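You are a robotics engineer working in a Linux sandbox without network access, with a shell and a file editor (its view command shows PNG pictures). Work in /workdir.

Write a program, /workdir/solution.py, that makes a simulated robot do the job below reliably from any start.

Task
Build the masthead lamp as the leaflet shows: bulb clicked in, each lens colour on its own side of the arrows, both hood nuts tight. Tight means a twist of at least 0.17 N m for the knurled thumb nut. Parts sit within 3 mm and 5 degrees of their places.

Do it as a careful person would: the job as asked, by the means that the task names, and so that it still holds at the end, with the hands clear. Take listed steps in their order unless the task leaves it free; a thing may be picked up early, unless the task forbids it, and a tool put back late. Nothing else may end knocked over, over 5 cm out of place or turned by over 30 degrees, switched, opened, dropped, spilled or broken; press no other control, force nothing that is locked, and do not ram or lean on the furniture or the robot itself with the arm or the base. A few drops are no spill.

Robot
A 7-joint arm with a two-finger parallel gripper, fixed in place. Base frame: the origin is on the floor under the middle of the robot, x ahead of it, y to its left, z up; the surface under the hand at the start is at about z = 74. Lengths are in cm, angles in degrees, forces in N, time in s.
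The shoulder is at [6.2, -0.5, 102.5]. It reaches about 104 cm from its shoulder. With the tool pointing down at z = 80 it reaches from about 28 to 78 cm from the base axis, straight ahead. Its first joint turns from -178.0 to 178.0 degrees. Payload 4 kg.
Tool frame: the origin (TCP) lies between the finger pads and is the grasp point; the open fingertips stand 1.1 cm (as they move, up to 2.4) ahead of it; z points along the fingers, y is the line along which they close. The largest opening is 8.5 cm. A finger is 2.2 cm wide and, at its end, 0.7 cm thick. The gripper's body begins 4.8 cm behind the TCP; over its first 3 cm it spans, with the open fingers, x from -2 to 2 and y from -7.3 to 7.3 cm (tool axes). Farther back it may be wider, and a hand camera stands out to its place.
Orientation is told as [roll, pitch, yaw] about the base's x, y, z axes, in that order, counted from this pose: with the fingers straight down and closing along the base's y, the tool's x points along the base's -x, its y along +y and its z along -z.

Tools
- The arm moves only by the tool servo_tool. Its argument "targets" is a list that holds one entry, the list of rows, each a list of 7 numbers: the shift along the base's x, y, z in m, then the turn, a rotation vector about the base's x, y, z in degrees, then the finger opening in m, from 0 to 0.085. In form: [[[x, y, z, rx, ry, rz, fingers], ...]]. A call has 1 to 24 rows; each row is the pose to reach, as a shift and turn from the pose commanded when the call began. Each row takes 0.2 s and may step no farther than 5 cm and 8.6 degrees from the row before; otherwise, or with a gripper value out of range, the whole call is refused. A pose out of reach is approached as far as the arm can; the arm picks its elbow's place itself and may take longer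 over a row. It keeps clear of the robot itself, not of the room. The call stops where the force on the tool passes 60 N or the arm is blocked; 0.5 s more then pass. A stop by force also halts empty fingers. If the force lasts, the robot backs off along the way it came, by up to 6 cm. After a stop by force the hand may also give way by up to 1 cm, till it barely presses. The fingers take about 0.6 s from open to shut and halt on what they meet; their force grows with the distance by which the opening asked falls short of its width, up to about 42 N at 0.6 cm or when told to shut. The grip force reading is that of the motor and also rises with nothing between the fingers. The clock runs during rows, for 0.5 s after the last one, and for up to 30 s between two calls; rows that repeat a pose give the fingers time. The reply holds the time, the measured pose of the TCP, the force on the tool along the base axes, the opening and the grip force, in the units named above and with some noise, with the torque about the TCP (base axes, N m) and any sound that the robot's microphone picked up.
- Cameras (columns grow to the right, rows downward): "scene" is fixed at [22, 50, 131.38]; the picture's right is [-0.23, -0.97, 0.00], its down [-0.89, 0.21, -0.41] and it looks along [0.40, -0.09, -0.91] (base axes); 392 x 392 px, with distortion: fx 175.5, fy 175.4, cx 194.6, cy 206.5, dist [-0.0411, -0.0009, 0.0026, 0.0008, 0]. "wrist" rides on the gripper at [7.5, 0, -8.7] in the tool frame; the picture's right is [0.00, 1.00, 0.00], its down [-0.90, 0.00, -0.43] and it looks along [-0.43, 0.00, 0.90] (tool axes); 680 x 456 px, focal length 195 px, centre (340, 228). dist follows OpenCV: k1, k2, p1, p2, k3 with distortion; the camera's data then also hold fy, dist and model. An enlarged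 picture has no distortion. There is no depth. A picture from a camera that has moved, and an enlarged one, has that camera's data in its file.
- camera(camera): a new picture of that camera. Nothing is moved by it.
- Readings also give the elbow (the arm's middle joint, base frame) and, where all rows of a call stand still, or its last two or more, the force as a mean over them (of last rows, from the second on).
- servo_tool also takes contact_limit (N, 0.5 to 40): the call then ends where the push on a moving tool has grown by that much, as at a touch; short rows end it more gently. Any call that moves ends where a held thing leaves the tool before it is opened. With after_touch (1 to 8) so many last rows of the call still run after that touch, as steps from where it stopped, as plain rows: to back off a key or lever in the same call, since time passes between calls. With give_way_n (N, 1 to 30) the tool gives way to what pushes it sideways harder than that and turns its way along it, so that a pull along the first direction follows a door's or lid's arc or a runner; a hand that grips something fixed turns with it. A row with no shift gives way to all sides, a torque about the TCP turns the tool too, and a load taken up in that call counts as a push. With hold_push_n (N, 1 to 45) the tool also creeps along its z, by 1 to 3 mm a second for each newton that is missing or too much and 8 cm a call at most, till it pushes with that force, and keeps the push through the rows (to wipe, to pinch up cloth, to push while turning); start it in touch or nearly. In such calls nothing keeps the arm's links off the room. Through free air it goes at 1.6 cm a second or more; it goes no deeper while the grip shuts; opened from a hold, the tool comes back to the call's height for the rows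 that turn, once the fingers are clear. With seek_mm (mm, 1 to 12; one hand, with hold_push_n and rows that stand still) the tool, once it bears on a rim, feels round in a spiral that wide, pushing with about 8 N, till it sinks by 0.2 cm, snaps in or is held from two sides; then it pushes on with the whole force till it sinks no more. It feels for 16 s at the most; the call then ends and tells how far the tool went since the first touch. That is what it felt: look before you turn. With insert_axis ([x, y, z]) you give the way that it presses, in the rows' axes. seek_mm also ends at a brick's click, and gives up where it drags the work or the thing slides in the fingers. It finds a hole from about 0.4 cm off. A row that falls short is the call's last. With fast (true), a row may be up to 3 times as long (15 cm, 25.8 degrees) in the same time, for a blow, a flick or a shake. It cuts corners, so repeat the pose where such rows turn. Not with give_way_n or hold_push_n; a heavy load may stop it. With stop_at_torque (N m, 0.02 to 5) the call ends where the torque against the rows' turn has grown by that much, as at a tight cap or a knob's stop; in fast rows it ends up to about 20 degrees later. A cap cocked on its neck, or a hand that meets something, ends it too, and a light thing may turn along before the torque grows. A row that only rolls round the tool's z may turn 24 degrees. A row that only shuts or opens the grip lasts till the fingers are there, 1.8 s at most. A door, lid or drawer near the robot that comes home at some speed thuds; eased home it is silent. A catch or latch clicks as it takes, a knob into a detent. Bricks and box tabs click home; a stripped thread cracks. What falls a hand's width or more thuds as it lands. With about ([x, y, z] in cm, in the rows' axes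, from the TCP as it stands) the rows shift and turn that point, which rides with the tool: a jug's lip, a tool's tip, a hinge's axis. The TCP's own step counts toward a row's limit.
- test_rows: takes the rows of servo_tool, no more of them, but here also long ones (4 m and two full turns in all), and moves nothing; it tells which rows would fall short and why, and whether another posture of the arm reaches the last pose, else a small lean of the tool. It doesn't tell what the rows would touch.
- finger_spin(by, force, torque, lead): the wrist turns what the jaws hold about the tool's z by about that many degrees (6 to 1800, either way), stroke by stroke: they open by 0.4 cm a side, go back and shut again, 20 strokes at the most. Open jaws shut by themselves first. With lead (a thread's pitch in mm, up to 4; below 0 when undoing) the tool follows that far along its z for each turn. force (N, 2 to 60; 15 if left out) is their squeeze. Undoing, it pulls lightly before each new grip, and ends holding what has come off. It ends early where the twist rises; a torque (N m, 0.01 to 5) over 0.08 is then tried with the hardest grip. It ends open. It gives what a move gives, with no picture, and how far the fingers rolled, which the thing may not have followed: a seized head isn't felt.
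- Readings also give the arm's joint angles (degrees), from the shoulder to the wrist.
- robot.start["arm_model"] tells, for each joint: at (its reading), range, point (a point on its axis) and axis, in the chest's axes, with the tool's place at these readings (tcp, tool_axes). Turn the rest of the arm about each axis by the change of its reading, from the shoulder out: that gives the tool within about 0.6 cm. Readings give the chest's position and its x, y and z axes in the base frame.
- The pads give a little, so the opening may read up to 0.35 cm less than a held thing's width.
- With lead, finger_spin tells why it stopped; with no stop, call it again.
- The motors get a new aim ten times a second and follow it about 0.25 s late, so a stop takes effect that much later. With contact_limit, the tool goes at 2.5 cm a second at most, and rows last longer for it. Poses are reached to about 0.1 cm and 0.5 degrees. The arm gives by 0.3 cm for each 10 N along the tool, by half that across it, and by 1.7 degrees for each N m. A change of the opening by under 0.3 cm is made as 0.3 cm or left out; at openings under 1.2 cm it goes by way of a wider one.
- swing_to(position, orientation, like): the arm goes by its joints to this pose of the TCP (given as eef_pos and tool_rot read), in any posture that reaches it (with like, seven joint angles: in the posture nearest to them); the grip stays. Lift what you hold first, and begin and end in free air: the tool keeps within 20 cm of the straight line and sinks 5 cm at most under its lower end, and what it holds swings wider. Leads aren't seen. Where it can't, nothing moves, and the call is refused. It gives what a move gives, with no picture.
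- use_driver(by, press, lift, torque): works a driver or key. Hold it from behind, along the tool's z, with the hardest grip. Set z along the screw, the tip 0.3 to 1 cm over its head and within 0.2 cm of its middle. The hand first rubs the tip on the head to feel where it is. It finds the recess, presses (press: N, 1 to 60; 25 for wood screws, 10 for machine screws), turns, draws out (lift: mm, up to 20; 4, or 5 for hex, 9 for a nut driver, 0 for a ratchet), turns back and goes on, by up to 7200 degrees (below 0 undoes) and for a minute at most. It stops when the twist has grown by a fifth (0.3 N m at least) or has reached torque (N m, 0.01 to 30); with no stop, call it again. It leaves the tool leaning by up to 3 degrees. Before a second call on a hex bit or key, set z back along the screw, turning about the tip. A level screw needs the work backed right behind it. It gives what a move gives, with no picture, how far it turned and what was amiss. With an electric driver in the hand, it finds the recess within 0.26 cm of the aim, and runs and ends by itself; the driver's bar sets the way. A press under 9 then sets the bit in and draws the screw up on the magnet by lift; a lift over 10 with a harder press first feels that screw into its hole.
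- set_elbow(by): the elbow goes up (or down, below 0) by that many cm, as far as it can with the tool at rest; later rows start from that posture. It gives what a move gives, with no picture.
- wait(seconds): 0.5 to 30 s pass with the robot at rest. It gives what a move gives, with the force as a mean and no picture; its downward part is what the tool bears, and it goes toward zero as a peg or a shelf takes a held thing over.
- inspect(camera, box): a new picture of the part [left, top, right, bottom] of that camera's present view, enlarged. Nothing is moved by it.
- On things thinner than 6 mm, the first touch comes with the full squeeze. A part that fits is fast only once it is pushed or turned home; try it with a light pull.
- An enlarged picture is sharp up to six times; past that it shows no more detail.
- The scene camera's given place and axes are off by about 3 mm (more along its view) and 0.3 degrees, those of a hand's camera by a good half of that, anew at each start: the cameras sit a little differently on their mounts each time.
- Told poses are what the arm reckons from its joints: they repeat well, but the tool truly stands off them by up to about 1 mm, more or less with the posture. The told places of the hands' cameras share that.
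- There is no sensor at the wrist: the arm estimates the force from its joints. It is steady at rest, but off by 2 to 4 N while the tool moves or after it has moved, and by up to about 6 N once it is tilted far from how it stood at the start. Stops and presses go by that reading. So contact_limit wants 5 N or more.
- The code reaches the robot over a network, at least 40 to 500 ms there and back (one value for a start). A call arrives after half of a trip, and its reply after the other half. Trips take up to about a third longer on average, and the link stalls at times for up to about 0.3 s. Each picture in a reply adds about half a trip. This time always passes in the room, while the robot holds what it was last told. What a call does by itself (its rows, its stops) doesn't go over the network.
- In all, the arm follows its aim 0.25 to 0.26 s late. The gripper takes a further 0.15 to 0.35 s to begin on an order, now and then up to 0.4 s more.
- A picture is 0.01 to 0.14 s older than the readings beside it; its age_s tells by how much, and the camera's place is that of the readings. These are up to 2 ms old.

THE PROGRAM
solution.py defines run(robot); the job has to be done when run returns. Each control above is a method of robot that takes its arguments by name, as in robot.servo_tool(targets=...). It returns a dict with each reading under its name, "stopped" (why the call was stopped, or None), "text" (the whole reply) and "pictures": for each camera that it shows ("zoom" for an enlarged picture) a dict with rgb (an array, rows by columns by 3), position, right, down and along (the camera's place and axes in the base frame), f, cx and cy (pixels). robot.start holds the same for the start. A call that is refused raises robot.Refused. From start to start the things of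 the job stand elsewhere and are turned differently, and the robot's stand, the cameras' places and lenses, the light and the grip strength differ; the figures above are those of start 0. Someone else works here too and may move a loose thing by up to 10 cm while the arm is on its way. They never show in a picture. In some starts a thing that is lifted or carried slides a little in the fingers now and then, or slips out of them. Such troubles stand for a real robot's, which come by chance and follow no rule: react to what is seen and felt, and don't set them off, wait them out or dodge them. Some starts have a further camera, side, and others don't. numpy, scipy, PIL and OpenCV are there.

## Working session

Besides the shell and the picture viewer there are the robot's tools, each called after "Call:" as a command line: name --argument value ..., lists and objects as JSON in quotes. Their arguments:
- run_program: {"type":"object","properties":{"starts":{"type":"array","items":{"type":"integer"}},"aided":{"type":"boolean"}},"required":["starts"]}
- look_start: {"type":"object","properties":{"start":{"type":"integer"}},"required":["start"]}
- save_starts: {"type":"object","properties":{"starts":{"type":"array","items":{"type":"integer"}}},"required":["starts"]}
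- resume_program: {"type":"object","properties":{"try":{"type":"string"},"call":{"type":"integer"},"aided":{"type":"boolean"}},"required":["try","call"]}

Start 0 reads:
t: 0.0
eef_pos: [48.04, 25.38, 105.24]
tool_rot: [0.0, 0.0, 0.0]
ft_force: [0.0, 0.0, 0.0]
wrist_torque: [0.0, 0.0, 0.0]
grip_width: 8.53
grip_force: 0.0
joint angles: [16.8, 27.3, -24.0, 72.0, 10.8, 82.9, 140.3]
elbow: [24.5, 4.9, 139.99]
chest position: [-0.01, -0.01, 102.49]
chest axes: [[1.0, 0.0004, 0.0], [-0.0004, 1.0, 0.0], [0.0, 0.0, 1.0]]
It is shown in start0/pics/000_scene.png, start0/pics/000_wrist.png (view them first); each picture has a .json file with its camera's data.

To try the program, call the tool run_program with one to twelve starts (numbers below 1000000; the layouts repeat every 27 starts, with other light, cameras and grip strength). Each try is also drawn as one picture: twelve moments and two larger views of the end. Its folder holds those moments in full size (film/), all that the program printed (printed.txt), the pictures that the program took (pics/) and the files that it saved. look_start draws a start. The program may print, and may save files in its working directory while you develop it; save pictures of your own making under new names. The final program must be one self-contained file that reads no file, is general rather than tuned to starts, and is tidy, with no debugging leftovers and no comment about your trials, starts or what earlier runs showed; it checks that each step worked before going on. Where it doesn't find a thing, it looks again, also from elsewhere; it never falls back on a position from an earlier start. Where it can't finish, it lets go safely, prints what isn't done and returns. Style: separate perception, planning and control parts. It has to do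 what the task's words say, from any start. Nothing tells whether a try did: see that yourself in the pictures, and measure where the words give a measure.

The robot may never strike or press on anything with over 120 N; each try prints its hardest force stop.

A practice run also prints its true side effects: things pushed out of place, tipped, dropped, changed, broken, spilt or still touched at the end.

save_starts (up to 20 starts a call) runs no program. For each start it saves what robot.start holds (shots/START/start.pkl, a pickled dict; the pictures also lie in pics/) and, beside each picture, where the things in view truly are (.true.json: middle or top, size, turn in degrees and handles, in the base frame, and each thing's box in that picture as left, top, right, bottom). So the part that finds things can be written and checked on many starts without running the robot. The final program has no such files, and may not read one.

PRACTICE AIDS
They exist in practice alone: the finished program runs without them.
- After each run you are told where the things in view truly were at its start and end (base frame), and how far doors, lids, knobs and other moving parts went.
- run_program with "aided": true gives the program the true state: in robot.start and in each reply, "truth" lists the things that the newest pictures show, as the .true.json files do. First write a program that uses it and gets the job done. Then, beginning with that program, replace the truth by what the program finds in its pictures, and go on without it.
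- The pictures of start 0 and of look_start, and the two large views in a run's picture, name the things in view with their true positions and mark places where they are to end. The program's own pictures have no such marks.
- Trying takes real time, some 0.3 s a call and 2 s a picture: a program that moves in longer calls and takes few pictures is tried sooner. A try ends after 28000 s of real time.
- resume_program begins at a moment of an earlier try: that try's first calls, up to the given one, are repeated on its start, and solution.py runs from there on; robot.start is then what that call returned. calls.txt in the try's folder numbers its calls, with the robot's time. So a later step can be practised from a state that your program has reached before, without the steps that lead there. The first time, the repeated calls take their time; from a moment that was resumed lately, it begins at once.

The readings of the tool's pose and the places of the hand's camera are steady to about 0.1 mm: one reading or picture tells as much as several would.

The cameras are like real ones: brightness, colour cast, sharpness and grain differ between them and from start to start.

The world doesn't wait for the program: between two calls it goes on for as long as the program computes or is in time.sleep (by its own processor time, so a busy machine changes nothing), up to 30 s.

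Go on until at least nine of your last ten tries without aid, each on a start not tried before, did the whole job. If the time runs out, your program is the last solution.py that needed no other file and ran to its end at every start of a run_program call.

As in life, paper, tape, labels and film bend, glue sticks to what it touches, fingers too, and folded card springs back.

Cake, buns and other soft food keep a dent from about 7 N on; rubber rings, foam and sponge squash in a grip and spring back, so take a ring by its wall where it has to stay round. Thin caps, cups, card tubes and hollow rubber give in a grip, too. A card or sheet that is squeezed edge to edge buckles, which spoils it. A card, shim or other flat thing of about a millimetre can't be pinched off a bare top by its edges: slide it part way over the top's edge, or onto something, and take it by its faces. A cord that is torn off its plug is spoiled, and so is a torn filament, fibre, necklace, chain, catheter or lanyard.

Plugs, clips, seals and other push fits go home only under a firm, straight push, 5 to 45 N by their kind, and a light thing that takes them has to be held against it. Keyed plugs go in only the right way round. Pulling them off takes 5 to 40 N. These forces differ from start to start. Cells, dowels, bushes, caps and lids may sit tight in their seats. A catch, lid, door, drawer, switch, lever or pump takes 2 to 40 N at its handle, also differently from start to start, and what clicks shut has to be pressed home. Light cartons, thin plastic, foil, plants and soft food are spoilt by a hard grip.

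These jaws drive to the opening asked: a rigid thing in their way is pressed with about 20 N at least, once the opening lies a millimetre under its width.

```bash
cd /workdir && ls -laR . | head -50 && cat start0/pics/*.json; nproc; python3 -c "import cv2, scipy, numpy; print(cv2.__version__, scipy.__version__, numpy.__version__)"
```

```text
.:
total 16
drwxr-xr-x  4 agent agent 4096 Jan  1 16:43 .
drwxr-xr-x 22 root  root  4096 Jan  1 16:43 ..
drwxr-xr-x  2 agent agent 4096 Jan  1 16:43 pics
drwxr-xr-x  3 agent agent 4096 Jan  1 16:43 start0

./pics:
total 8
drwxr-xr-x 2 agent agent 4096 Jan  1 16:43 .
drwxr-xr-x 4 agent agent 4096 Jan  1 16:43 ..

./start0:
total 12
drwxr-xr-x 3 agent agent 4096 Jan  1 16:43 .
drwxr-xr-x 4 agent agent 4096 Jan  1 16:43 ..
drwxr-xr-x 2 agent agent 4096 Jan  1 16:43 pics

./start0/pics:
total 752
drwxr-xr-x 2 agent agent   4096 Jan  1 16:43 .
drwxr-xr-x 3 agent agent   4096 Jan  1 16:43 ..
-rw-r--r-- 1 agent agent    274 Jan  1  1970 000_scene.json
-rw-r--r-- 1 agent agent 247607 Jan  1  1970 000_scene.png
-rw-r--r-- 1 agent agent    193 Jan  1  1970 000_wrist.json
-rw-r--r-- 1 agent agent 501184 Jan  1  1970 000_wrist.png
{"position": [22.0, 50.0, 131.38], "right": [-0.2295, -0.9733, 0.0], "down": [-0.8893, 0.2097, -0.4063], "along": [0.3955, -0.0933, -0.9137], "f": 175.5, "cx": 194.6, "cy": 206.5, "fy": 175.4, "dist": [-0.0411, -0.0009, 0.0026, 0.0008, 0], "model": "radial", "age_s": 0.104}{"position": [40.56, 25.35, 113.96], "right": [0.0005, 1.0, 0.0007], "down": [0.9027, -0.0007, 0.4302], "along": [0.4302, 0.0005, -0.9027], "f": 195.1, "cx": 340.0, "cy": 228.0, "age_s": 0.111}2
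4.12.0 1.16.1 2.3.5
```

View /workdir/start0/pics/000_scene.png

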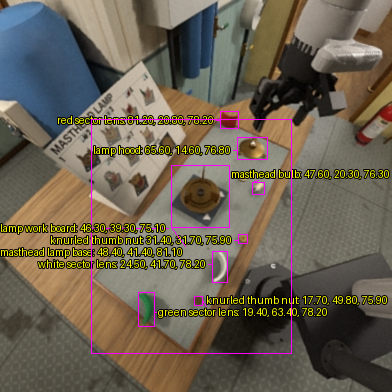

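View /workdir/start0/pics/000_wrist.png

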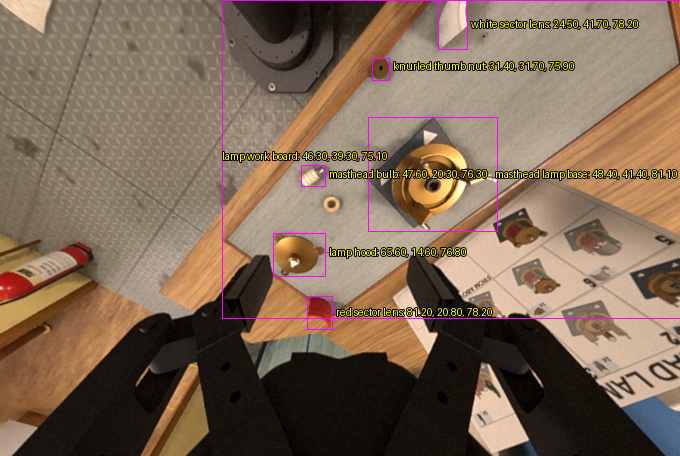

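Call:
save_starts --starts '[0,1,2,3,4,5,6,7,8,9,10,11,12,13]'

```text
shots/0: start.pkl, pics/000_scene.true.json, pics/000_wrist.true.json
shots/1: start.pkl, pics/000_scene.true.json, pics/000_wrist.true.json
shots/2: start.pkl, pics/000_scene.true.json, pics/000_wrist.true.json
shots/3: start.pkl, pics/000_scene.true.json, pics/000_wrist.true.json, pics/000_side.true.json
shots/4: start.pkl, pics/000_scene.true.json, pics/000_wrist.true.json
shots/5: start.pkl, pics/000_scene.true.json, pics/000_wrist.true.json
shots/6: start.pkl, pics/000_scene.true.json, pics/000_wrist.true.json, pics/000_side.true.json
shots/7: start.pkl, pics/000_scene.true.json, pics/000_wrist.true.json
shots/8: start.pkl, pics/000_scene.true.json, pics/000_wrist.true.json
shots/9: start.pkl, pics/000_scene.true.json, pics/000_wrist.true.json
shots/10: start.pkl, pics/000_scene.true.json, pics/000_wrist.true.json
shots/11: start.pkl, pics/000_scene.true.json, pics/000_wrist.true.json
shots/12: start.pkl, pics/000_scene.true.json, pics/000_wrist.true.json, pics/000_side.true.json
shots/13: start.pkl, pics/000_scene.true.json, pics/000_wrist.true.json
```

Call:
look_start --start 1

```text
t: 0.0
eef_pos: [25.08, 34.47, 107.15]
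tool_rot: [0.0, 0.0, 0.1]
ft_force: [0.0, 0.0, 0.0]
wrist_torque: [0.0, 0.0, 0.0]
grip_width: 8.51
grip_force: 0.1
joint angles: [60.7, 11.6, -0.2, 88.7, 0.1, 79.7, 119.1]
elbow: [10.58, 7.1, 143.69]
chest position: [-0.01, -0.0, 102.49]
chest axes: [[1.0, 0.0004, 0.0], [-0.0004, 1.0, 0.0], [0.0, 0.0, 1.0]]
pictures: runs/002_start1/pics/000_scene.png, runs/002_start1/pics/000_wrist.png
```

```bash
cd /workdir && ls -R shots/0 shots/3 && cat shots/0/pics/000_scene.true.json && python3 -c "
import pickle
d=pickle.load(open('shots/0/start.pkl','rb'))
for k,v in d.items():
    if k=='pictures':
        for c,p in v.items(): print(c,{a:(b.shape if hasattr(b,'shape') else b) for a,b in p.items()})
    else: print(k,v)
"
```

```text
shots/0:
pics
start.pkl

shots/0/pics:
000_scene.json
000_scene.png
000_scene.true.json
000_wrist.json
000_wrist.png
000_wrist.true.json

shots/3:
pics
start.pkl

shots/3/pics:
000_scene.json
000_scene.png
000_scene.true.json
000_side.json
000_side.png
000_side.true.json
000_wrist.json
000_wrist.png
000_wrist.true.json
{"time_s": 0.0, "things": [{"name": "red sector lens", "centre": [81.2, 20.8, 78.2], "size": [2.1, 7.2, 6.0], "yaw": 141.0, "tilt": 0, "foot_top_z": [75.2, 81.1], "box": [220, 111, 238, 128]}, {"name": "green sector lens", "centre": [19.4, 63.4, 78.2], "size": [2.1, 7.2, 6.0], "yaw": -88.0, "tilt": 0, "foot_top_z": [75.2, 81.1], "box": [138, 292, 154, 326]}, {"name": "white sector lens", "centre": [24.5, 41.7, 78.2], "size": [2.7, 8.2, 6.0], "yaw": -117.0, "tilt": 0, "foot_top_z": [75.2, 81.1], "box": [212, 251, 227, 282]}, {"name": "lamp hood", "centre": [65.6, 14.6, 76.8], "size": [12.8, 12.0, 3.2], "yaw": -55.0, "tilt": 0, "foot_top_z": [75.2, 78.4], "box": [237, 137, 267, 159]}, {"name": "masthead bulb", "centre": [47.6, 20.3,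 76.3], "size": [2.1, 2.1, 4.6], "yaw": 34.0, "tilt": 90, "foot_top_z": [75.1, 77.4], "box": [252, 182, 264, 194]}, {"name": "knurled thumb nut", "centre": [31.4, 31.7, 75.9], "size": [2.4, 2.4, 1.4], "yaw": 146.0, "tilt": 0, "foot_top_z": [75.2, 76.6], "box": [238, 234, 247, 243]}, {"name": "knurled thumb nut", "centre": [17.7, 49.8, 75.9], "size": [2.4, 2.4, 1.4], "yaw": 95.0, "tilt": 0, "foot_top_z": [75.2, 76.6], "box": [194, 296, 202, 305]}, {"name": "masthead lamp base", "centre": [48.4, 41.4, 81.1], "size": [15.0, 15.0, 11.9], "yaw": -45.0, "tilt": 0, "foot_top_z": [75.2, 87.1], "box": [171, 165, 229, 227]}, {"name": "lamp work board", "centre": [46.3, 39.3, 75.1], "size": [80.0, 35.0, 2.2], "yaw": -45.0, "tilt": 0, "foot_top_z": [74.0, 76.2], "box": [91, 119, 291, 353]}]}stopped None
text t: 0.0
eef_pos: [48.04, 25.38, 105.24]
tool_rot: [0.0, 0.0, 0.0]
ft_force: [0.0, 0.0, 0.0]
wrist_torque: [0.0, 0.0, 0.0]
grip_width: 8.53
grip_force: 0.0
joint angles: [16.8, 27.3, -24.0, 72.0, 10.8, 82.9, 140.3]
elbow: [24.5, 4.9, 139.99]
chest position: [-0.01, -0.01, 102.49]
chest axes: [[1.0, 0.0004, 0.0], [-0.0004, 1.0, 0.0], [0.0, 0.0, 1.0]]
t 0.0
eef_pos [48.04, 25.38, 105.24]
tool_rot [0.0, 0.0, 0.0]
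ft_force [0.0, 0.0, 0.0]
wrist_torque [0.0, 0.0, 0.0]
grip_width 8.53
grip_force 0.0
joint angles [16.8, 27.3, -24.0, 72.0, 10.8, 82.9, 140.3]
elbow [24.5, 4.9, 139.99]
chest position [-0.01, -0.01, 102.49]
chest axes [[1.0, 0.0004, 0.0], [-0.0004, 1.0, 0.0], [0.0, 0.0, 1.0]]
scene {'position': (3,), 'right': (3,), 'down': (3,), 'along': (3,), 'f': 175.5, 'cx': 194.6, 'cy': 206.5, 'fy': 175.4, 'dist': (5,), 'model': 'radial', 'age_s': 0.104, 'rgb': (392, 392, 3)}
wrist {'position': (3,), 'right': (3,), 'down': (3,), 'along': (3,), 'f': 195.1, 'cx': 340.0, 'cy': 228.0, 'age_s': 0.111, 'rgb': (456, 680, 3)}
arm_model {'at': [16.76, 27.34, -23.97, 71.96, 10.83, 82.89, 140.35], 'range': [[-175.0, 175.0], [-126.0, 126.0], [-175.0, 175.0], [2.0, 145.0], [-175.0, 175.0], [-117.0, 117.0], [-175.0, 175.0]], 'point': [[6.0, 0.0, -12.84], [6.15, -0.51, 0.0], [15.59, 1.66, 18.69], [24.45, 4.94, 37.5], [39.99, 18.63, 35.03], [48.07, 25.36, 33.72], [48.05, 25.37, 16.97]], 'axis': [[0.0, 0.0, 1.0], [-0.2884, 0.9575, 0.0], [-0.4397, -0.1324, -0.8883], [-0.609, 0.7709, 0.1865], [-0.7638, -0.6334, 0.1239], [-0.6383, 0.7698, 0.0], [0.0001, 0.0001, 1.0]], 'slides': [False, False, False, False, False, False, False], 'tcp': [48.05, 25.37, 2.77], 'tool_axes': [[-1.0, -0.0002, 0.0001], [-0.0002, 1.0, -0.0001], [-0.0001, -0.0001, -1.0]]}
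```

View /workdir/runs/002_start1/pics/000_scene.png

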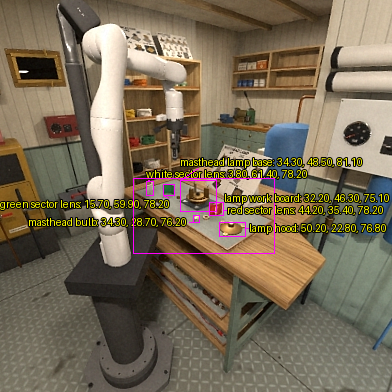

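View /workdir/runs/002_start1/pics/000_wrist.png

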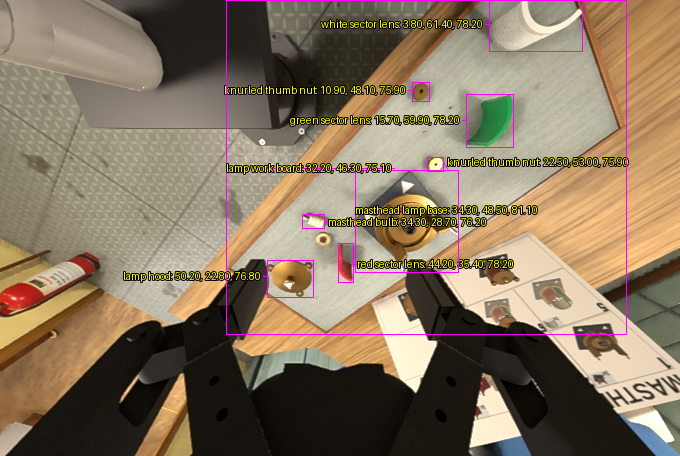

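Call:
save_starts --starts '[14,15,16,17,18,19,20,21,22,23,24,25,26]'

```text
shots/14: start.pkl, pics/000_scene.true.json, pics/000_wrist.true.json, pics/000_side.true.json
shots/15: start.pkl, pics/000_scene.true.json, pics/000_wrist.true.json
shots/16: start.pkl, pics/000_scene.true.json, pics/000_wrist.true.json
shots/17: start.pkl, pics/000_scene.true.json, pics/000_wrist.true.json, pics/000_side.true.json
shots/18: start.pkl, pics/000_scene.true.json, pics/000_wrist.true.json
shots/19: start.pkl, pics/000_scene.true.json, pics/000_wrist.true.json, pics/000_side.true.json
shots/20: start.pkl, pics/000_scene.true.json, pics/000_wrist.true.json, pics/000_side.true.json
shots/21: start.pkl, pics/000_scene.true.json, pics/000_wrist.true.json
shots/22: start.pkl, pics/000_scene.true.json, pics/000_wrist.true.json
shots/23: start.pkl, pics/000_scene.true.json, pics/000_wrist.true.json
shots/24: start.pkl, pics/000_scene.true.json, pics/000_wrist.true.json, pics/000_side.true.json
shots/25: start.pkl, pics/000_scene.true.json, pics/000_wrist.true.json
shots/26: start.pkl, pics/000_scene.true.json, pics/000_wrist.true.json
```

```bash
cd /workdir && cat > /tmp/sum.py <<'E'
import pickle, json, glob, numpy as np, os
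for s in range(27):
    if not os.path.exists(f'shots/{s}'): continue
    d=pickle.load(open(f'shots/{s}/start.pkl','rb'))
    print('==',s,d['eef_pos'],d['tool_rot'],d['joint angles'],d['chest position'], [ (k, np.round(d[k]['position']).tolist(), d[k]['f'], d[k]['rgb'].shape) for k in ('scene','side','wrist') if k in d])
    th={}
    for f in glob.glob(f'shots/{s}/pics/*.true.json'):
        for t in json.load(open(f))['things']:
            th[(t['name'],tuple(t['centre']))]=t
    for k in sorted(th):
        t=th[k]; print('   ',t['name'],t['centre'],t['size'],t['yaw'],t['tilt'],t['foot_top_z'], {a:b for a,b in t.items() if a not in ('name','centre','size','yaw','tilt','foot_top_z','box')})
E
python3 /tmp/sum.py
```

```text
== 0 [48.04, 25.38, 105.24] [0.0, 0.0, 0.0] [16.8, 27.3, -24.0, 72.0, 10.8, 82.9, 140.3] [-0.01, -0.01, 102.49] []
    green sector lens [19.4, 63.4, 78.2] [2.1, 7.2, 6.0] -88.0 0 [75.2, 81.1] {}
    knurled thumb nut [17.7, 49.8, 75.9] [2.4, 2.4, 1.4] 95.0 0 [75.2, 76.6] {}
    knurled thumb nut [31.4, 31.7, 75.9] [2.4, 2.4, 1.4] 146.0 0 [75.2, 76.6] {}
    lamp hood [65.6, 14.6, 76.8] [12.8, 12.0, 3.2] -55.0 0 [75.2, 78.4] {}
    lamp work board [46.3, 39.3, 75.1] [80.0, 35.0, 2.2] -45.0 0 [74.0, 76.2] {}
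    masthead bulb [47.6, 20.3, 76.3] [2.1, 2.1, 4.6] 34.0 90 [75.1, 77.4] {}
    masthead lamp base [48.4, 41.4, 81.1] [15.0, 15.0, 11.9] -45.0 0 [75.2, 87.1] {}
    red sector lens [81.2, 20.8, 78.2] [2.1, 7.2, 6.0] 141.0 0 [75.2, 81.1] {}
    white sector lens [24.5, 41.7, 78.2] [2.7, 8.2, 6.0] -117.0 0 [75.2, 81.1] {}
== 1 [25.08, 34.47, 107.15] [0.0, 0.0, 0.1] [60.7, 11.6, -0.2, 88.7, 0.1, 79.7, 119.1] [-0.01, -0.0, 102.49] []
    green sector lens [15.7, 59.9, 78.2] [2.1, 7.2, 6.0] 82.0 0 [75.2, 81.1] {}
    knurled thumb nut [10.9, 48.1, 75.9] [2.4, 2.4, 1.4] 2.0 0 [75.2, 76.6] {}
    knurled thumb nut [22.5, 53.0, 75.9] [2.4, 2.4, 1.4] -45.0 0 [75.2, 76.6] {}
    lamp hood [50.2, 22.8, 76.8] [12.8, 12.0, 3.2] -142.0 0 [75.2, 78.4] {}
    lamp work board [32.2, 46.3, 75.1] [80.0, 35.0, 2.2] -45.0 0 [74.0, 76.2] {}
    masthead bulb [34.3, 28.7, 76.2] [2.1, 2.1, 4.6] 69.0 90 [75.2, 77.3] {}
    masthead lamp base [34.3, 48.5, 81.1] [15.0, 15.0, 11.9] -45.0 0 [75.2, 87.1] {}
    red sector lens [44.2, 35.4, 78.2] [2.1, 7.2, 6.0] -69.0 0 [75.2, 81.1] {}
    white sector lens [3.8, 61.4, 78.2] [2.7, 8.2, 6.0] -7.0 0 [75.2, 81.1] {}
== 2 [3.61, 37.44, 107.41] [-0.1, 0.0, 0.0] [93.4, 9.1, 0.0, 91.4, 0.0, 79.6, 86.5] [-0.01, -0.0, 102.49] []
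    green sector lens [10.0, 58.1, 78.2] [2.1, 7.2, 6.0] 42.0 0 [75.2, 81.1] {}
    knurled thumb nut [25.5, 58.6, 75.9] [2.4, 2.4, 1.4] -120.0 0 [75.2, 76.6] {}
    knurled thumb nut [30.0, 39.4, 75.9] [2.4, 2.4, 1.4] 58.0 0 [75.2, 76.6] {}
    lamp hood [53.8, 19.0, 76.8] [12.8, 12.0, 3.2] -155.0 0 [75.2, 78.4] {}
    masthead bulb [25.3, 44.0, 76.2] [2.1, 2.1, 4.6] 97.0 90 [75.2, 77.3] {}
    red sector lens [57.8, 34.0, 78.2] [2.1, 7.2, 6.0] 51.0 0 [75.2, 81.1] {}
    white sector lens [20.9, 68.4, 78.2] [2.7, 8.2, 6.0] -78.0 0 [75.2, 81.1] {}
== 3 [10.06, 36.26, 110.06] [0.0, 0.0, 0.1] [81.8, 7.2, -1.8, 88.7, 0.2, 84.1, 96.4] [0.0, 0.0, 102.5] []
    green sector lens [10.8, 68.4, 78.2] [2.1, 7.2, 6.0] 84.0 0 [75.2, 81.1] {}
    knurled thumb nut [8.0, 60.0, 75.9] [2.4, 2.4, 1.4] 115.0 0 [75.2, 76.6] {}
    knurled thumb nut [22.2, 65.5, 75.9] [2.4, 2.4, 1.4] 173.0 0 [75.2, 76.6] {}
    lamp hood [52.2, 23.5, 76.8] [12.8, 12.0, 3.2] 130.0 0 [75.2, 78.4] {}
    masthead bulb [41.0, 32.1, 76.2] [2.1, 2.1, 4.6] 131.0 90 [75.2, 77.3] {}
    red sector lens [65.5, 30.0, 78.2] [2.1, 7.2, 6.0] 155.0 0 [75.2, 81.1] {}
    white sector lens [17.8, 73.8, 78.2] [2.7, 8.2, 6.0] -142.0 0 [75.2, 81.1] {}
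== 4 [18.01, 42.35, 101.64] [0.0, 0.0, 0.1] [73.4, 19.5, -0.9, 88.1, 0.3, 72.3, 105.8] [-0.01, 0.0, 102.49] []
    green sector lens [19.9, 72.0, 78.2] [2.1, 7.2, 6.0] 29.0 0 [75.2, 81.1] {}
    knurled thumb nut [12.7, 54.6, 75.9] [2.4, 2.4, 1.4] 179.0 0 [75.2, 76.6] {}
    knurled thumb nut [26.4, 37.9, 75.9] [2.4, 2.4, 1.4] -169.0 0 [75.2, 76.6] {}
    lamp hood [51.3, 24.1, 76.8] [12.8, 12.0, 3.2] 32.0 0 [75.2, 78.4] {}
    lamp work board [39.2, 46.3, 75.1] [80.0, 35.0, 2.2] -45.0 0 [74.0, 76.2] {}
    masthead bulb [30.3, 40.9, 76.2] [2.1, 2.1, 4.6] -144.0 90 [75.2, 77.3] {}
    masthead lamp base [41.3, 48.5, 81.1] [15.0, 15.0, 11.9] -45.0 0 [75.2, 87.1] {}
    red sector lens [72.2, 30.2, 78.2] [2.1, 7.2, 6.0] 125.0 0 [75.2, 81.1] {}
    white sector lens [12.4, 65.6, 78.2] [2.7, 8.2, 6.0] 79.0 0 [75.2, 81.1] {}
== 5 [14.09, 43.69, 106.51] [-0.1, -0.1, 0.1] [82.1, 18.5, 3.9, 80.5, -1.1, 81.1, 101.9] [-0.0, 0.01, 102.47] []
    green sector lens [10.6, 59.5, 78.2] [2.1, 7.2, 6.0] -29.0 0 [75.2, 81.1] {}
    knurled thumb nut [24.4, 49.5, 75.9] [2.4, 2.4, 1.4] -64.0 0 [75.2, 76.6] {}
    knurled thumb nut [34.3, 26.2, 75.9] [2.4, 2.4, 1.4] -50.0 0 [75.2, 76.6] {}
    lamp hood [54.6, 9.5, 76.8] [12.8, 12.0, 3.2] 14.0 0 [75.2, 78.4] {}
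    lamp work board [39.2, 39.3, 75.1] [80.0, 35.0, 2.2] -45.0 0 [74.0, 76.2] {}
    masthead bulb [41.0, 27.4, 76.2] [2.1, 2.1, 4.6] 48.0 90 [75.2, 77.3] {}
    masthead lamp base [41.3, 41.4, 81.1] [15.0, 15.0, 11.9] -45.0 0 [75.2, 87.1] {}
    red sector lens [50.9, 31.2, 78.2] [2.1, 7.2, 6.0] -91.0 0 [75.2, 81.1] {}
    white sector lens [19.1, 63.9, 78.2] [2.7, 8.2, 6.0] -131.0 0 [75.2, 81.1] {}
== 6 [46.83, -13.97, 102.65] [-0.1, -0.1, 0.0] [14.8, 21.7, 48.5, 89.8, -16.6, 75.9, -144.2] [-0.0, 0.01, 102.49] []
    green sector lens [51.5, 22.6, 78.2] [2.1, 7.2, 6.0] 40.0 0 [75.2, 81.1] {}
    knurled thumb nut [29.5, -0.7, 75.9] [2.4, 2.4, 1.4] 73.0 0 [75.2, 76.6] {}
    knurled thumb nut [37.4, 23.5, 75.9] [2.4, 2.4, 1.4] 54.0 0 [75.2, 76.6] {}
    lamp hood [37.4, -34.0, 76.8] [12.8, 12.0, 3.2] 177.0 0 [75.2, 78.4] {}
    lamp work board [45.5, -5.0, 75.1] [80.0, 35.0, 2.2] -90.0 0 [74.0, 76.2] {}
    masthead bulb [37.8, -41.1, 76.3] [2.1, 2.1, 4.6] 78.0 90 [74.8, 77.7] {}
    masthead lamp base [48.5, -5.0, 81.1] [15.0, 15.0, 11.9] -90.0 0 [75.2, 87.1] {}
    masthead lamp leaflet [77.3, -1.2, 87.3] [42.0, 19.3, 26.5] -97.0 0 [74.0, 100.5] {}
    red sector lens [52.5, -35.1, 78.2] [2.1, 7.2, 6.0] 110.0 0 [75.2, 81.1] {}
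    white sector lens [32.0, 15.8, 78.2] [2.7, 8.2, 6.0] 152.0 0 [75.2, 81.1] {}
== 7 [3.09, 45.85, 103.73] [0.0, -0.1, 0.0] [92.6, 21.4, -1.3, 81.5, 0.6, 77.2, 86.1] [-0.01, -0.01, 102.49] []
    green sector lens [27.6, 31.0, 78.2] [2.1, 7.2, 6.0] 81.0 0 [75.2, 81.1] {}
    knurled thumb nut [14.9, 46.3, 75.9] [2.4, 2.4, 1.4] 159.0 0 [75.2, 76.6] {}
    knurled thumb nut [19.1, 31.5, 75.9] [2.4, 2.4, 1.4] 27.0 0 [75.2, 76.6] {}
    lamp hood [57.7, 4.2, 76.8] [12.8, 12.0, 3.2] 130.0 0 [75.2, 78.4] {}
    masthead bulb [32.6, 42.0, 76.2] [2.1, 2.1, 4.6] -105.0 90 [75.2, 77.3] {}
    red sector lens [70.9, 13.4, 78.2] [2.1, 7.2, 6.0] -42.0 0 [75.2, 81.1] {}
    white sector lens [24.8, 44.6, 78.2] [2.7, 8.2, 6.0] -140.0 0 [75.2, 81.1] {}
== 8 [19.55, 41.64, 105.09] [0.0, 0.0, 0.1] [71.0, 18.1, -1.1, 83.8, 0.4, 78.1, 107.9] [0.0, 0.01, 102.48] []
    green sector lens [6.3, 44.0, 78.2] [2.1, 7.2, 6.0] -109.0 0 [75.2, 81.1] {}
    knurled thumb nut [20.0, 42.9, 75.9] [2.4, 2.4, 1.4] 7.0 0 [75.2, 76.6] {}
    knurled thumb nut [29.9, 64.1, 75.9] [2.4, 2.4, 1.4] -152.0 0 [75.2, 76.6] {}
    lamp hood [51.0, 12.2, 76.8] [12.8, 12.0, 3.2] -42.0 0 [75.2, 78.4] {}
    lamp work board [35.7, 35.7, 75.1] [80.0, 35.0, 2.2] -45.0 0 [74.0, 76.2] {}
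    masthead bulb [65.1, 12.9, 76.2] [2.1, 2.1, 4.6] 18.0 90 [75.2, 77.3] {}
    masthead lamp base [37.8, 37.8, 81.1] [15.0, 15.0, 11.9] -45.0 0 [75.2, 87.1] {}
    masthead lamp leaflet [53.4, 59.9, 87.3] [42.0, 19.3, 26.5] -43.0 0 [74.0, 100.5] {}
    red sector lens [39.5, 23.6, 78.2] [2.1, 7.2, 6.0] 128.0 0 [75.2, 81.1] {}
    white sector lens [26.6, 25.5, 78.2] [2.7, 8.2, 6.0] 25.0 0 [75.2, 81.1] {}
== 9 [18.8, 32.56, 110.09] [0.0, 0.0, 0.1] [68.3, 5.1, 0.0, 91.0, 0.0, 83.9, 111.7] [0.0, -0.0, 102.48] []
    green sector lens [35.2, 39.5, 78.2] [2.1, 7.2, 6.0] 118.0 0 [75.2, 81.1] {}
    knurled thumb nut [24.7, 56.0, 75.9] [2.4, 2.4, 1.4] 99.0 0 [75.2, 76.6] {}
    knurled thumb nut [34.7, 45.6, 75.9] [2.4, 2.4, 1.4] -130.0 0 [75.2, 76.6] {}
    lamp hood [60.6, 5.8, 76.8] [12.8, 12.0, 3.2] -81.0 0 [75.2, 78.4] {}
    lamp work board [46.3, 32.2, 75.1] [80.0, 35.0, 2.2] -45.0 0 [74.0, 76.2] {}
    masthead bulb [57.9, 25.0, 76.2] [2.1, 2.1, 4.6] -122.0 90 [75.2, 77.3] {}
    masthead lamp base [48.4, 34.3, 81.1] [15.0, 15.0, 11.9] -45.0 0 [75.2, 87.1] {}
    red sector lens [76.5, 10.9, 78.2] [2.1, 7.2, 6.0] -76.0 0 [75.2, 81.1] {}
    white sector lens [33.2, 27.9, 78.2] [2.7, 8.2, 6.0] -89.0 0 [75.2, 81.1] {}
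== 10 [42.88, -33.34, 105.54] [0.0, 0.0, 0.0] [-32.5, 26.2, 16.3, 71.2, -7.2, 83.5, -131.9] [0.01, 0.0, 102.48] []
    green sector lens [32.9, 7.4, 78.2] [2.1, 7.2, 6.0] 111.0 0 [75.2, 81.1] {}
    knurled thumb nut [46.4, 32.0, 75.9] [2.4, 2.4, 1.4] 128.0 0 [75.2, 76.6] {}
    knurled thumb nut [50.3, 26.0, 75.9] [2.4, 2.4, 1.4] -127.0 0 [75.2, 76.6] {}
    lamp hood [35.6, -32.8, 76.8] [12.8, 12.0, 3.2] 8.0 0 [75.2, 78.4] {}
    lamp work board [45.5, -5.0, 75.1] [80.0, 35.0, 2.2] -90.0 0 [74.0, 76.2] {}
    masthead bulb [37.9, -15.5, 76.2] [2.1, 2.1, 4.6] -148.0 90 [75.2, 77.3] {}
    masthead lamp base [48.5, -5.0, 81.1] [15.0, 15.0, 11.9] -90.0 0 [75.2, 87.1] {}
    red sector lens [50.5, -41.6, 78.2] [2.1, 7.2, 6.0] -132.0 0 [75.2, 81.1] {}
    white sector lens [32.0, -0.9, 78.2] [2.7, 8.2, 6.0] 130.0 0 [75.2, 81.1] {}
== 11 [37.21, 26.97, 110.72] [0.1, 0.0, 0.0] [40.9, 13.5, 0.5, 79.6, -0.2, 86.8, 139.6] [0.0, -0.01, 102.49] []
    green sector lens [10.4, 49.5, 78.2] [2.1, 7.2, 6.0] -106.0 0 [75.2, 81.1] {}
    knurled thumb nut [29.2, 29.9, 75.9] [2.4, 2.4, 1.4] 125.0 0 [75.2, 76.6] {}
    knurled thumb nut [35.3, 23.7, 75.9] [2.4, 2.4, 1.4] 91.0 0 [75.2, 76.6] {}
    lamp hood [55.4, 9.0, 76.8] [12.8, 12.0, 3.2] 147.0 0 [75.2, 78.4] {}
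    lamp work board [42.8, 35.7, 75.1] [80.0, 35.0, 2.2] -45.0 0 [74.0, 76.2] {}
    masthead bulb [42.6, 20.2, 76.3] [2.1, 2.1, 4.6] -127.0 90 [75.2, 77.3] {}
    masthead lamp base [44.9, 37.8, 81.1] [15.0, 15.0, 11.9] -45.0 0 [75.2, 87.1] {}
    red sector lens [69.0, 19.4, 78.2] [2.1, 7.2, 6.0] 155.0 0 [75.2, 81.1] {}
    white sector lens [28.0, 55.2, 78.2] [2.7, 8.2, 6.0] 107.0 0 [75.2, 81.1] {}
== 12 [47.49, 24.77, 102.76] [0.0, 0.0, 0.0] [16.9, 26.6, -22.2, 77.5, 10.0, 77.8, 140.9] [-0.0, -0.01, 102.49] []
    green sector lens [17.6, 65.8, 78.2] [2.1, 7.2, 6.0] -117.0 0 [75.2, 81.1] {}
    knurled thumb nut [12.5, 61.2, 75.9] [2.4, 2.4, 1.4] 6.0 0 [75.2, 76.6] {}
    knurled thumb nut [34.4, 23.1, 75.9] [2.4, 2.4, 1.4] -120.0 0 [75.2, 76.6] {}
    lamp hood [57.0, 17.3, 76.8] [12.8, 12.0, 3.2] 151.0 0 [75.2, 78.4] {}
    lamp work board [39.2, 39.2, 75.1] [80.0, 35.0, 2.2] -45.0 0 [74.0, 76.2] {}
    masthead bulb [30.6, 45.9, 76.2] [2.1, 2.1, 4.6] -106.0 90 [75.2, 77.3] {}
    masthead lamp base [41.4, 41.4, 81.1] [15.0, 15.0, 11.9] -45.0 0 [75.2, 87.1] {}
    masthead lamp leaflet [63.9, 57.4, 87.3] [42.0, 19.3, 26.5] -38.0 0 [74.0, 100.5] {}
    red sector lens [42.4, 20.2, 78.2] [2.1, 7.2, 6.0] 134.0 0 [75.2, 81.1] {}
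    white sector lens [13.9, 43.6, 78.2] [2.7, 8.2, 6.0] -112.0 0 [75.2, 81.1] {}
== 13 [45.95, 2.48, 107.32] [0.0, -0.1, 0.0] [-45.3, 40.4, -93.3, 85.9, 40.6, 95.2, 135.4] [0.01, 0.01, 102.49] []
    green sector lens [14.3, 46.2, 78.2] [2.1, 7.2, 6.0] 10.0 0 [75.2, 81.1] {}
    knurled thumb nut [24.7, 24.1, 75.9] [2.4, 2.4, 1.4] 82.0 0 [75.2, 76.6] {}
    knurled thumb nut [40.7, 14.8, 75.9] [2.4, 2.4, 1.4] 84.0 0 [75.2, 76.6] {}
    lamp hood [61.9, -1.1, 76.8] [12.8, 12.0, 3.2] 94.0 0 [75.2, 78.4] {}
    lamp work board [42.8, 28.7, 75.1] [80.0, 35.0, 2.2] -45.0 0 [74.0, 76.2] {}
    masthead bulb [50.4, 17.7, 76.2] [2.1, 2.1, 4.6] 8.0 90 [75.2, 77.3] {}
    masthead lamp base [44.9, 30.8, 81.1] [15.0, 15.0, 11.9] -45.0 0 [75.2, 87.1] {}
    red sector lens [47.5, 7.2, 78.2] [2.1, 7.2, 6.0] -160.0 0 [75.2, 81.1] {}
    white sector lens [26.7, 43.7, 78.2] [2.7, 8.2, 6.0] -43.0 0 [75.2, 81.1] {}
== 14 [36.87, 27.5, 103.16] [0.0, 0.0, 0.0] [34.0, 15.9, -9.9, 90.8, 2.8, 73.5, 135.7] [-0.02, 0.01, 102.48] []
    green sector lens [21.3, 61.1, 78.2] [2.1, 7.2, 6.0] -4.0 0 [75.2, 81.1] {}
    knurled thumb nut [23.0, 40.5, 75.9] [2.4, 2.4, 1.4] 69.0 0 [75.2, 76.6] {}
    knurled thumb nut [43.1, 31.5, 75.9] [2.4, 2.4, 1.4] -86.0 0 [75.2, 76.6] {}
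    lamp hood [53.5, 18.6, 76.8] [12.8, 12.0, 3.2] 13.0 0 [75.2, 78.4] {}
    lamp work board [42.8, 42.8, 75.1] [80.0, 35.0, 2.2] -45.0 0 [74.0, 76.2] {}
    masthead bulb [33.0, 34.5, 76.2] [2.1, 2.1, 4.6] -47.0 90 [75.2, 77.3] {}
    masthead lamp base [44.9, 44.9, 81.1] [15.0, 15.0, 11.9] -45.0 0 [75.2, 87.1] {}
    red sector lens [73.2, 23.4, 78.2] [2.1, 7.2, 6.0] 145.0 0 [75.2, 81.1] {}
    white sector lens [27.0, 58.3, 78.2] [2.7, 8.2, 6.0] 137.0 0 [75.2, 81.1] {}
== 15 [2.46, 37.56, 109.96] [0.0, 0.0, 0.0] [94.2, 8.8, -1.2, 86.9, 0.2, 84.2, 84.7] [-0.01, -0.01, 102.49] []
    green sector lens [18.2, 63.0, 78.2] [2.1, 7.2, 6.0] 59.0 0 [75.2, 81.1] {}
    knurled thumb nut [25.9, 46.8, 75.9] [2.4, 2.4, 1.4] 93.0 0 [75.2, 76.6] {}
    knurled thumb nut [30.8, 36.1, 75.9] [2.4, 2.4, 1.4] -153.0 0 [75.2, 76.6] {}
    lamp hood [53.8, 20.1, 76.8] [12.8, 12.0, 3.2] -20.0 0 [75.2, 78.4] {}
    masthead bulb [48.2, 34.9, 76.2] [2.1, 2.1, 4.6] -110.0 90 [75.2, 77.3] {}
    red sector lens [70.3, 26.5, 78.2] [2.1, 7.2, 6.0] 126.0 0 [75.2, 81.1] {}
    white sector lens [21.9, 69.6, 78.2] [2.7, 8.2, 6.0] -148.0 0 [75.2, 81.1] {}
== 16 [45.95, -0.61, 106.75] [-0.1, 0.1, -0.2] [127.2, -46.2, 77.0, 89.8, 45.4, 99.6, 133.7] [-0.01, 0.01, 102.48] []
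    green sector lens [37.0, 32.8, 78.2] [2.1, 7.2, 6.0] -151.0 0 [75.2, 81.1] {}
    knurled thumb nut [36.3, 0.6, 75.9] [2.4, 2.4, 1.4] -158.0 0 [75.2, 76.6] {}
    knurled thumb nut [45.3, 37.3, 75.9] [2.4, 2.4, 1.4] 12.0 0 [75.2, 76.6] {}
    lamp hood [36.1, -31.8, 76.8] [12.8, 12.0, 3.2] 119.0 0 [75.2, 78.4] {}
    lamp work board [45.5, 0.0, 75.1] [80.0, 35.0, 2.2] -90.0 0 [74.0, 76.2] {}
    masthead bulb [37.2, 7.0, 76.2] [2.1, 2.1, 4.6] 39.0 90 [75.2, 77.3] {}
    masthead lamp base [48.5, 0.0, 81.1] [15.0, 15.0, 11.9] -90.0 0 [75.2, 87.1] {}
    masthead lamp leaflet [74.8, -8.1, 87.3] [42.0, 19.3, 26.5] -94.0 0 [74.0, 100.5] {}
    red sector lens [31.9, -16.1, 78.2] [2.1, 7.2, 6.0] 127.0 0 [75.2, 81.1] {}
    white sector lens [45.6, 17.8, 78.2] [2.7, 8.2, 6.0] 104.0 0 [75.2, 81.1] {}
== 17 [28.89, 33.11, 107.59] [0.0, 0.1, 0.0] [53.5, 12.7, -2.1, 86.4, 0.4, 80.9, 124.4] [0.02, 0.01, 102.48] []
    green sector lens [10.5, 54.7, 78.2] [2.1, 7.2, 6.0] 14.0 0 [75.2, 81.1] {}
    knurled thumb nut [36.5, 27.5, 75.9] [2.4, 2.4, 1.4] 129.0 0 [75.2, 76.6] {}
    knurled thumb nut [42.8, 34.0, 75.9] [2.4, 2.4, 1.4] -108.0 0 [75.2, 76.6] {}
    lamp hood [48.5, 17.1, 76.8] [12.8, 12.0, 3.2] 150.0 0 [75.2, 78.4] {}
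    lamp work board [35.7, 42.8, 75.1] [80.0, 35.0, 2.2] -45.0 0 [74.0, 76.2] {}
    masthead bulb [34.9, 32.2, 76.2] [2.1, 2.1, 4.6] -137.0 90 [75.2, 77.3] {}
    masthead lamp base [37.8, 44.9, 81.1] [15.0, 15.0, 11.9] -45.0 0 [75.2, 87.1] {}
    red sector lens [56.1, 24.9, 78.2] [2.1, 7.2, 6.0] -129.0 0 [75.2, 81.1] {}
    white sector lens [20.8, 57.4, 78.2] [2.7, 8.2, 6.0] 168.0 0 [75.2, 81.1] {}
== 18 [5.98, 37.15, 109.4] [0.0, 0.0, 0.0] [89.2, 8.1, -0.7, 88.8, 0.1, 83.0, 90.1] [-0.01, 0.01, 102.47] []
    green sector lens [0.6, 54.1, 78.2] [2.1, 7.2, 6.0] 129.0 0 [75.2, 81.1] {}
    knurled thumb nut [10.4, 40.7, 75.9] [2.4, 2.4, 1.4] 32.0 0 [75.2, 76.6] {}
    knurled thumb nut [12.7, 68.0, 75.9] [2.4, 2.4, 1.4] 75.0 0 [75.2, 76.6] {}
    lamp hood [44.8, 18.2, 76.8] [12.8, 12.0, 3.2] 36.0 0 [75.2, 78.4] {}
    lamp work board [28.6, 42.8, 75.1] [80.0, 35.0, 2.2] -45.0 0 [74.0, 76.2] {}
    masthead bulb [20.1, 30.6, 76.2] [2.1, 2.1, 4.6] -33.0 90 [75.2, 77.3] {}
    masthead lamp base [30.7, 44.9, 81.1] [15.0, 15.0, 11.9] -45.0 0 [75.2, 87.1] {}
    red sector lens [28.2, 25.4, 78.2] [2.1, 7.2, 6.0] -150.0 0 [75.2, 81.1] {}
    white sector lens [14.9, 59.5, 78.2] [2.7, 8.2, 6.0] 41.0 0 [75.2, 81.1] {}
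== 19 [17.63, 42.42, 103.75] [0.0, 0.0, 0.0] [74.5, 18.8, 0.0, 85.3, 0.0, 76.0, 105.6] [-0.0, 0.01, 102.48] []
    green sector lens [6.5, 66.2, 78.2] [2.1, 7.2, 6.0] 60.0 0 [75.2, 81.1] {}
    knurled thumb nut [14.0, 71.1, 75.9] [2.4, 2.4, 1.4] -57.0 0 [75.2, 76.6] {}
    knurled thumb nut [17.9, 73.9, 75.9] [2.4, 2.4, 1.4] -60.0 0 [75.2, 76.6] {}
    lamp hood [47.8, 22.2, 76.8] [12.8, 12.0, 3.2] 16.0 0 [75.2, 78.4] {}
    lamp work board [35.7, 49.9, 75.1] [80.0, 35.0, 2.2] -45.0 0 [74.0, 76.2] {}
    masthead bulb [16.8, 52.3, 76.2] [2.1, 2.1, 4.6] -126.0 90 [75.2, 77.3] {}
    masthead lamp base [37.8, 52.0, 81.1] [15.0, 15.0, 11.9] -45.0 0 [75.2, 87.1] {}
    red sector lens [47.0, 40.0, 78.2] [2.1, 7.2, 6.0] 84.0 0 [75.2, 81.1] {}
    white sector lens [23.8, 61.3, 78.2] [2.7, 8.2, 6.0] -159.0 0 [75.2, 81.1] {}
== 20 [45.99, -1.73, 106.33] [0.0, -0.1, 0.0] [124.3, -43.3, 80.6, 90.5, 43.0, 96.0, 138.4] [-0.01, -0.01, 102.48] []
    green sector lens [15.5, 57.5, 78.2] [2.1, 7.2, 6.0] 36.0 0 [75.2, 81.1] {}
    knurled thumb nut [11.8, 46.7, 75.9] [2.4, 2.4, 1.4] 157.0 0 [75.2, 76.6] {}
    knurled thumb nut [40.1, 18.5, 75.9] [2.4, 2.4, 1.4] 96.0 0 [75.2, 76.6] {}
    lamp hood [57.3, 9.5, 76.8] [12.8, 12.0, 3.2] -20.0 0 [75.2, 78.4] {}
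    masthead bulb [22.2, 35.8, 76.2] [2.1, 2.1, 4.6] -82.0 90 [75.2, 77.3] {}
    red sector lens [76.6, 18.1, 78.2] [2.1, 7.2, 6.0] -27.0 0 [75.2, 81.1] {}
    white sector lens [24.8, 62.1, 78.2] [2.7, 8.2, 6.0] -130.0 0 [75.2, 81.1] {}
== 21 [45.85, 29.11, 102.66] [-0.1, 0.1, 0.0] [26.6, 27.4, -15.5, 75.3, 7.2, 78.4, 138.1] [0.01, -0.01, 102.48] []
    green sector lens [19.4, 66.5, 78.2] [2.1, 7.2, 6.0] 169.0 0 [75.2, 81.1] {}
    lamp hood [54.2, 25.0, 76.8] [12.8, 12.0, 3.2] 131.0 0 [75.2, 78.4] {}
    lamp work board [35.7, 49.9, 75.1] [80.0, 35.0, 2.2] -45.0 0 [74.0, 76.2] {}
    masthead bulb [64.5, 28.6, 76.2] [2.1, 2.1, 4.6] 84.0 90 [75.2, 77.3] {}
    masthead lamp base [37.8, 52.0, 81.1] [15.0, 15.0, 11.9] -45.0 0 [75.2, 87.1] {}
    red sector lens [46.3, 36.6, 78.2] [2.1, 7.2, 6.0] 42.0 0 [75.2, 81.1] {}
    white sector lens [8.9, 58.1, 78.2] [2.7, 8.2, 6.0] 177.0 0 [75.2, 81.1] {}
== 22 [45.76, 29.33, 102.31] [0.0, -0.1, 0.0] [28.0, 27.2, -13.4, 75.9, 6.3, 77.5, 138.6] [-0.01, -0.0, 102.49] []
    green sector lens [17.8, 53.7, 78.2] [2.1, 7.2, 6.0] -128.0 0 [75.2, 81.1] {}
    knurled thumb nut [27.8, 44.1, 75.9] [2.4, 2.4, 1.4] -139.0 0 [75.2, 76.6] {}
    knurled thumb nut [38.0, 38.9, 75.9] [2.4, 2.4, 1.4] 79.0 0 [75.2, 76.6] {}
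    lamp hood [67.8, 16.9, 76.8] [12.8, 12.0, 3.2] -54.0 0 [75.2, 78.4] {}
    lamp work board [49.8, 42.8, 75.1] [80.0, 35.0, 2.2] -45.0 0 [74.0, 76.2] {}
    masthead bulb [47.3, 31.6, 76.2] [2.1, 2.1, 4.6] 102.0 90 [75.2, 77.3] {}
    masthead lamp base [52.0, 44.9, 81.1] [15.0, 15.0, 11.9] -45.0 0 [75.2, 87.1] {}
    masthead lamp leaflet [70.6, 61.6, 87.3] [42.0, 19.3, 26.5] -46.0 0 [74.0, 100.5] {}
    red sector lens [76.1, 26.5, 78.2] [2.1, 7.2, 6.0] 155.0 0 [75.2, 81.1] {}
    white sector lens [35.9, 53.0, 78.2] [2.7, 8.2, 6.0] 177.0 0 [75.2, 81.1] {}
== 23 [46.61, 8.73, 101.4] [0.0, 0.1, 0.0] [-26.1, 26.0, -56.3, 91.6, 22.2, 74.5, 146.4] [0.0, -0.01, 102.47] []
    green sector lens [35.2, 45.2, 78.2] [2.1, 7.2, 6.0] -157.0 0 [75.2, 81.1] {}
    knurled thumb nut [19.0, 42.1, 75.9] [2.4, 2.4, 1.4] 140.0 0 [75.2, 76.6] {}
    knurled thumb nut [29.5, 49.2, 75.9] [2.4, 2.4, 1.4] 90.0 0 [75.2, 76.6] {}
    lamp hood [65.9, 9.9, 76.8] [12.8, 12.0, 3.2] -60.0 0 [75.2, 78.4] {}
    lamp work board [46.3, 32.2, 75.1] [80.0, 35.0, 2.2] -45.0 0 [74.0, 76.2] {}
    masthead bulb [36.9, 24.6, 76.2] [2.1, 2.1, 4.6] 125.0 90 [75.2, 77.3] {}
    masthead lamp base [48.4, 34.3, 81.1] [15.0, 15.0, 11.9] -45.0 0 [75.2, 87.1] {}
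    red sector lens [51.8, 20.3, 78.2] [2.1, 7.2, 6.0] -95.0 0 [75.2, 81.1] {}
    white sector lens [17.2, 53.8, 78.2] [2.7, 8.2, 6.0] 82.0 0 [75.2, 81.1] {}
== 24 [34.7, 30.21, 101.61] [0.1, 0.0, 0.1] [45.7, 16.5, -0.7, 92.6, 0.2, 70.9, 133.6] [0.0, 0.02, 102.48] []
    green sector lens [13.4, 67.9, 78.2] [2.1, 7.2, 6.0] 35.0 0 [75.2, 81.1] {}
    knurled thumb nut [16.0, 55.4, 75.9] [2.4, 2.4, 1.4] -112.0 0 [75.2, 76.6] {}
    knurled thumb nut [24.9, 56.3, 75.9] [2.4, 2.4, 1.4] -141.0 0 [75.2, 76.6] {}
    lamp hood [48.3, 21.0, 76.8] [12.8, 12.0, 3.2] 151.0 0 [75.2, 78.4] {}
    lamp work board [35.7, 42.8, 75.1] [80.0, 35.0, 2.2] -45.0 0 [74.0, 76.2] {}
    masthead bulb [38.9, 30.8, 76.2] [2.1, 2.1, 4.6] -177.0 90 [75.2, 77.3] {}
    masthead lamp base [37.8, 44.9, 81.1] [15.0, 15.0, 11.9] -45.0 0 [75.2, 87.1] {}
    masthead lamp leaflet [60.5, 60.3, 87.3] [42.0, 19.3, 26.5] -42.0 0 [74.0, 100.5] {}
    red sector lens [61.9, 26.5, 78.2] [2.1, 7.2, 6.0] 155.0 0 [75.2, 81.1] {}
    white sector lens [27.1, 35.9, 78.2] [2.7, 8.2, 6.0] -67.0 0 [75.2, 81.1] {}
== 25 [43.64, 1.12, 107.66] [0.0, 0.0, 0.0] [122.9, -35.4, 83.1, 92.4, 35.2, 92.0, 140.1] [-0.0, 0.0, 102.49] []
    green sector lens [49.0, 44.5, 78.2] [2.1, 7.2, 6.0] 103.0 0 [75.2, 81.1] {}
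    knurled thumb nut [36.6, 1.8, 75.9] [2.4, 2.4, 1.4] -18.0 0 [75.2, 76.6] {}
    knurled thumb nut [38.7, 30.1, 75.9] [2.4, 2.4, 1.4] 82.0 0 [75.2, 76.6] {}
    lamp hood [42.9, -19.3, 76.8] [12.8, 12.0, 3.2] 160.0 0 [75.2, 78.4] {}
    lamp work board [50.5, 10.0, 75.1] [80.0, 35.0, 2.2] -90.0 0 [74.0, 76.2] {}
    masthead bulb [53.0, -7.5, 76.2] [2.1, 2.1, 4.6] -159.0 90 [75.2, 77.3] {}
    masthead lamp base [53.5, 10.0, 81.1] [15.0, 15.0, 11.9] -90.0 0 [75.2, 87.1] {}
    red sector lens [57.5, -20.1, 78.2] [2.1, 7.2, 6.0] 110.0 0 [75.2, 81.1] {}
    white sector lens [37.6, 42.4, 78.2] [2.7, 8.2, 6.0] -176.0 0 [75.2, 81.1] {}
== 26 [-0.75, 37.6, 110.73] [0.0, 0.0, 0.1] [95.7, 9.6, -5.2, 84.7, 0.9, 85.8, 79.2] [0.01, 0.0, 102.48] []
    green sector lens [7.0, 43.4, 78.2] [2.1, 7.2, 6.0] -119.0 0 [75.2, 81.1] {}
    knurled thumb nut [0.3, 68.3, 75.9] [2.4, 2.4, 1.4] -120.0 0 [75.2, 76.6] {}
    knurled thumb nut [6.3, 66.9, 75.9] [2.4, 2.4, 1.4] 176.0 0 [75.2, 76.6] {}
    lamp hood [43.9, 20.0, 76.8] [12.8, 12.0, 3.2] 35.0 0 [75.2, 78.4] {}
    masthead bulb [27.7, 33.2, 76.2] [2.1, 2.1, 4.6] 164.0 90 [75.2, 77.3] {}
    red sector lens [41.4, 32.7, 78.2] [2.1, 7.2, 6.0] 142.0 0 [75.2, 81.1] {}
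    white sector lens [13.0, 69.8, 78.2] [2.7, 8.2, 6.0] 40.0 0 [75.2, 81.1] {}
```

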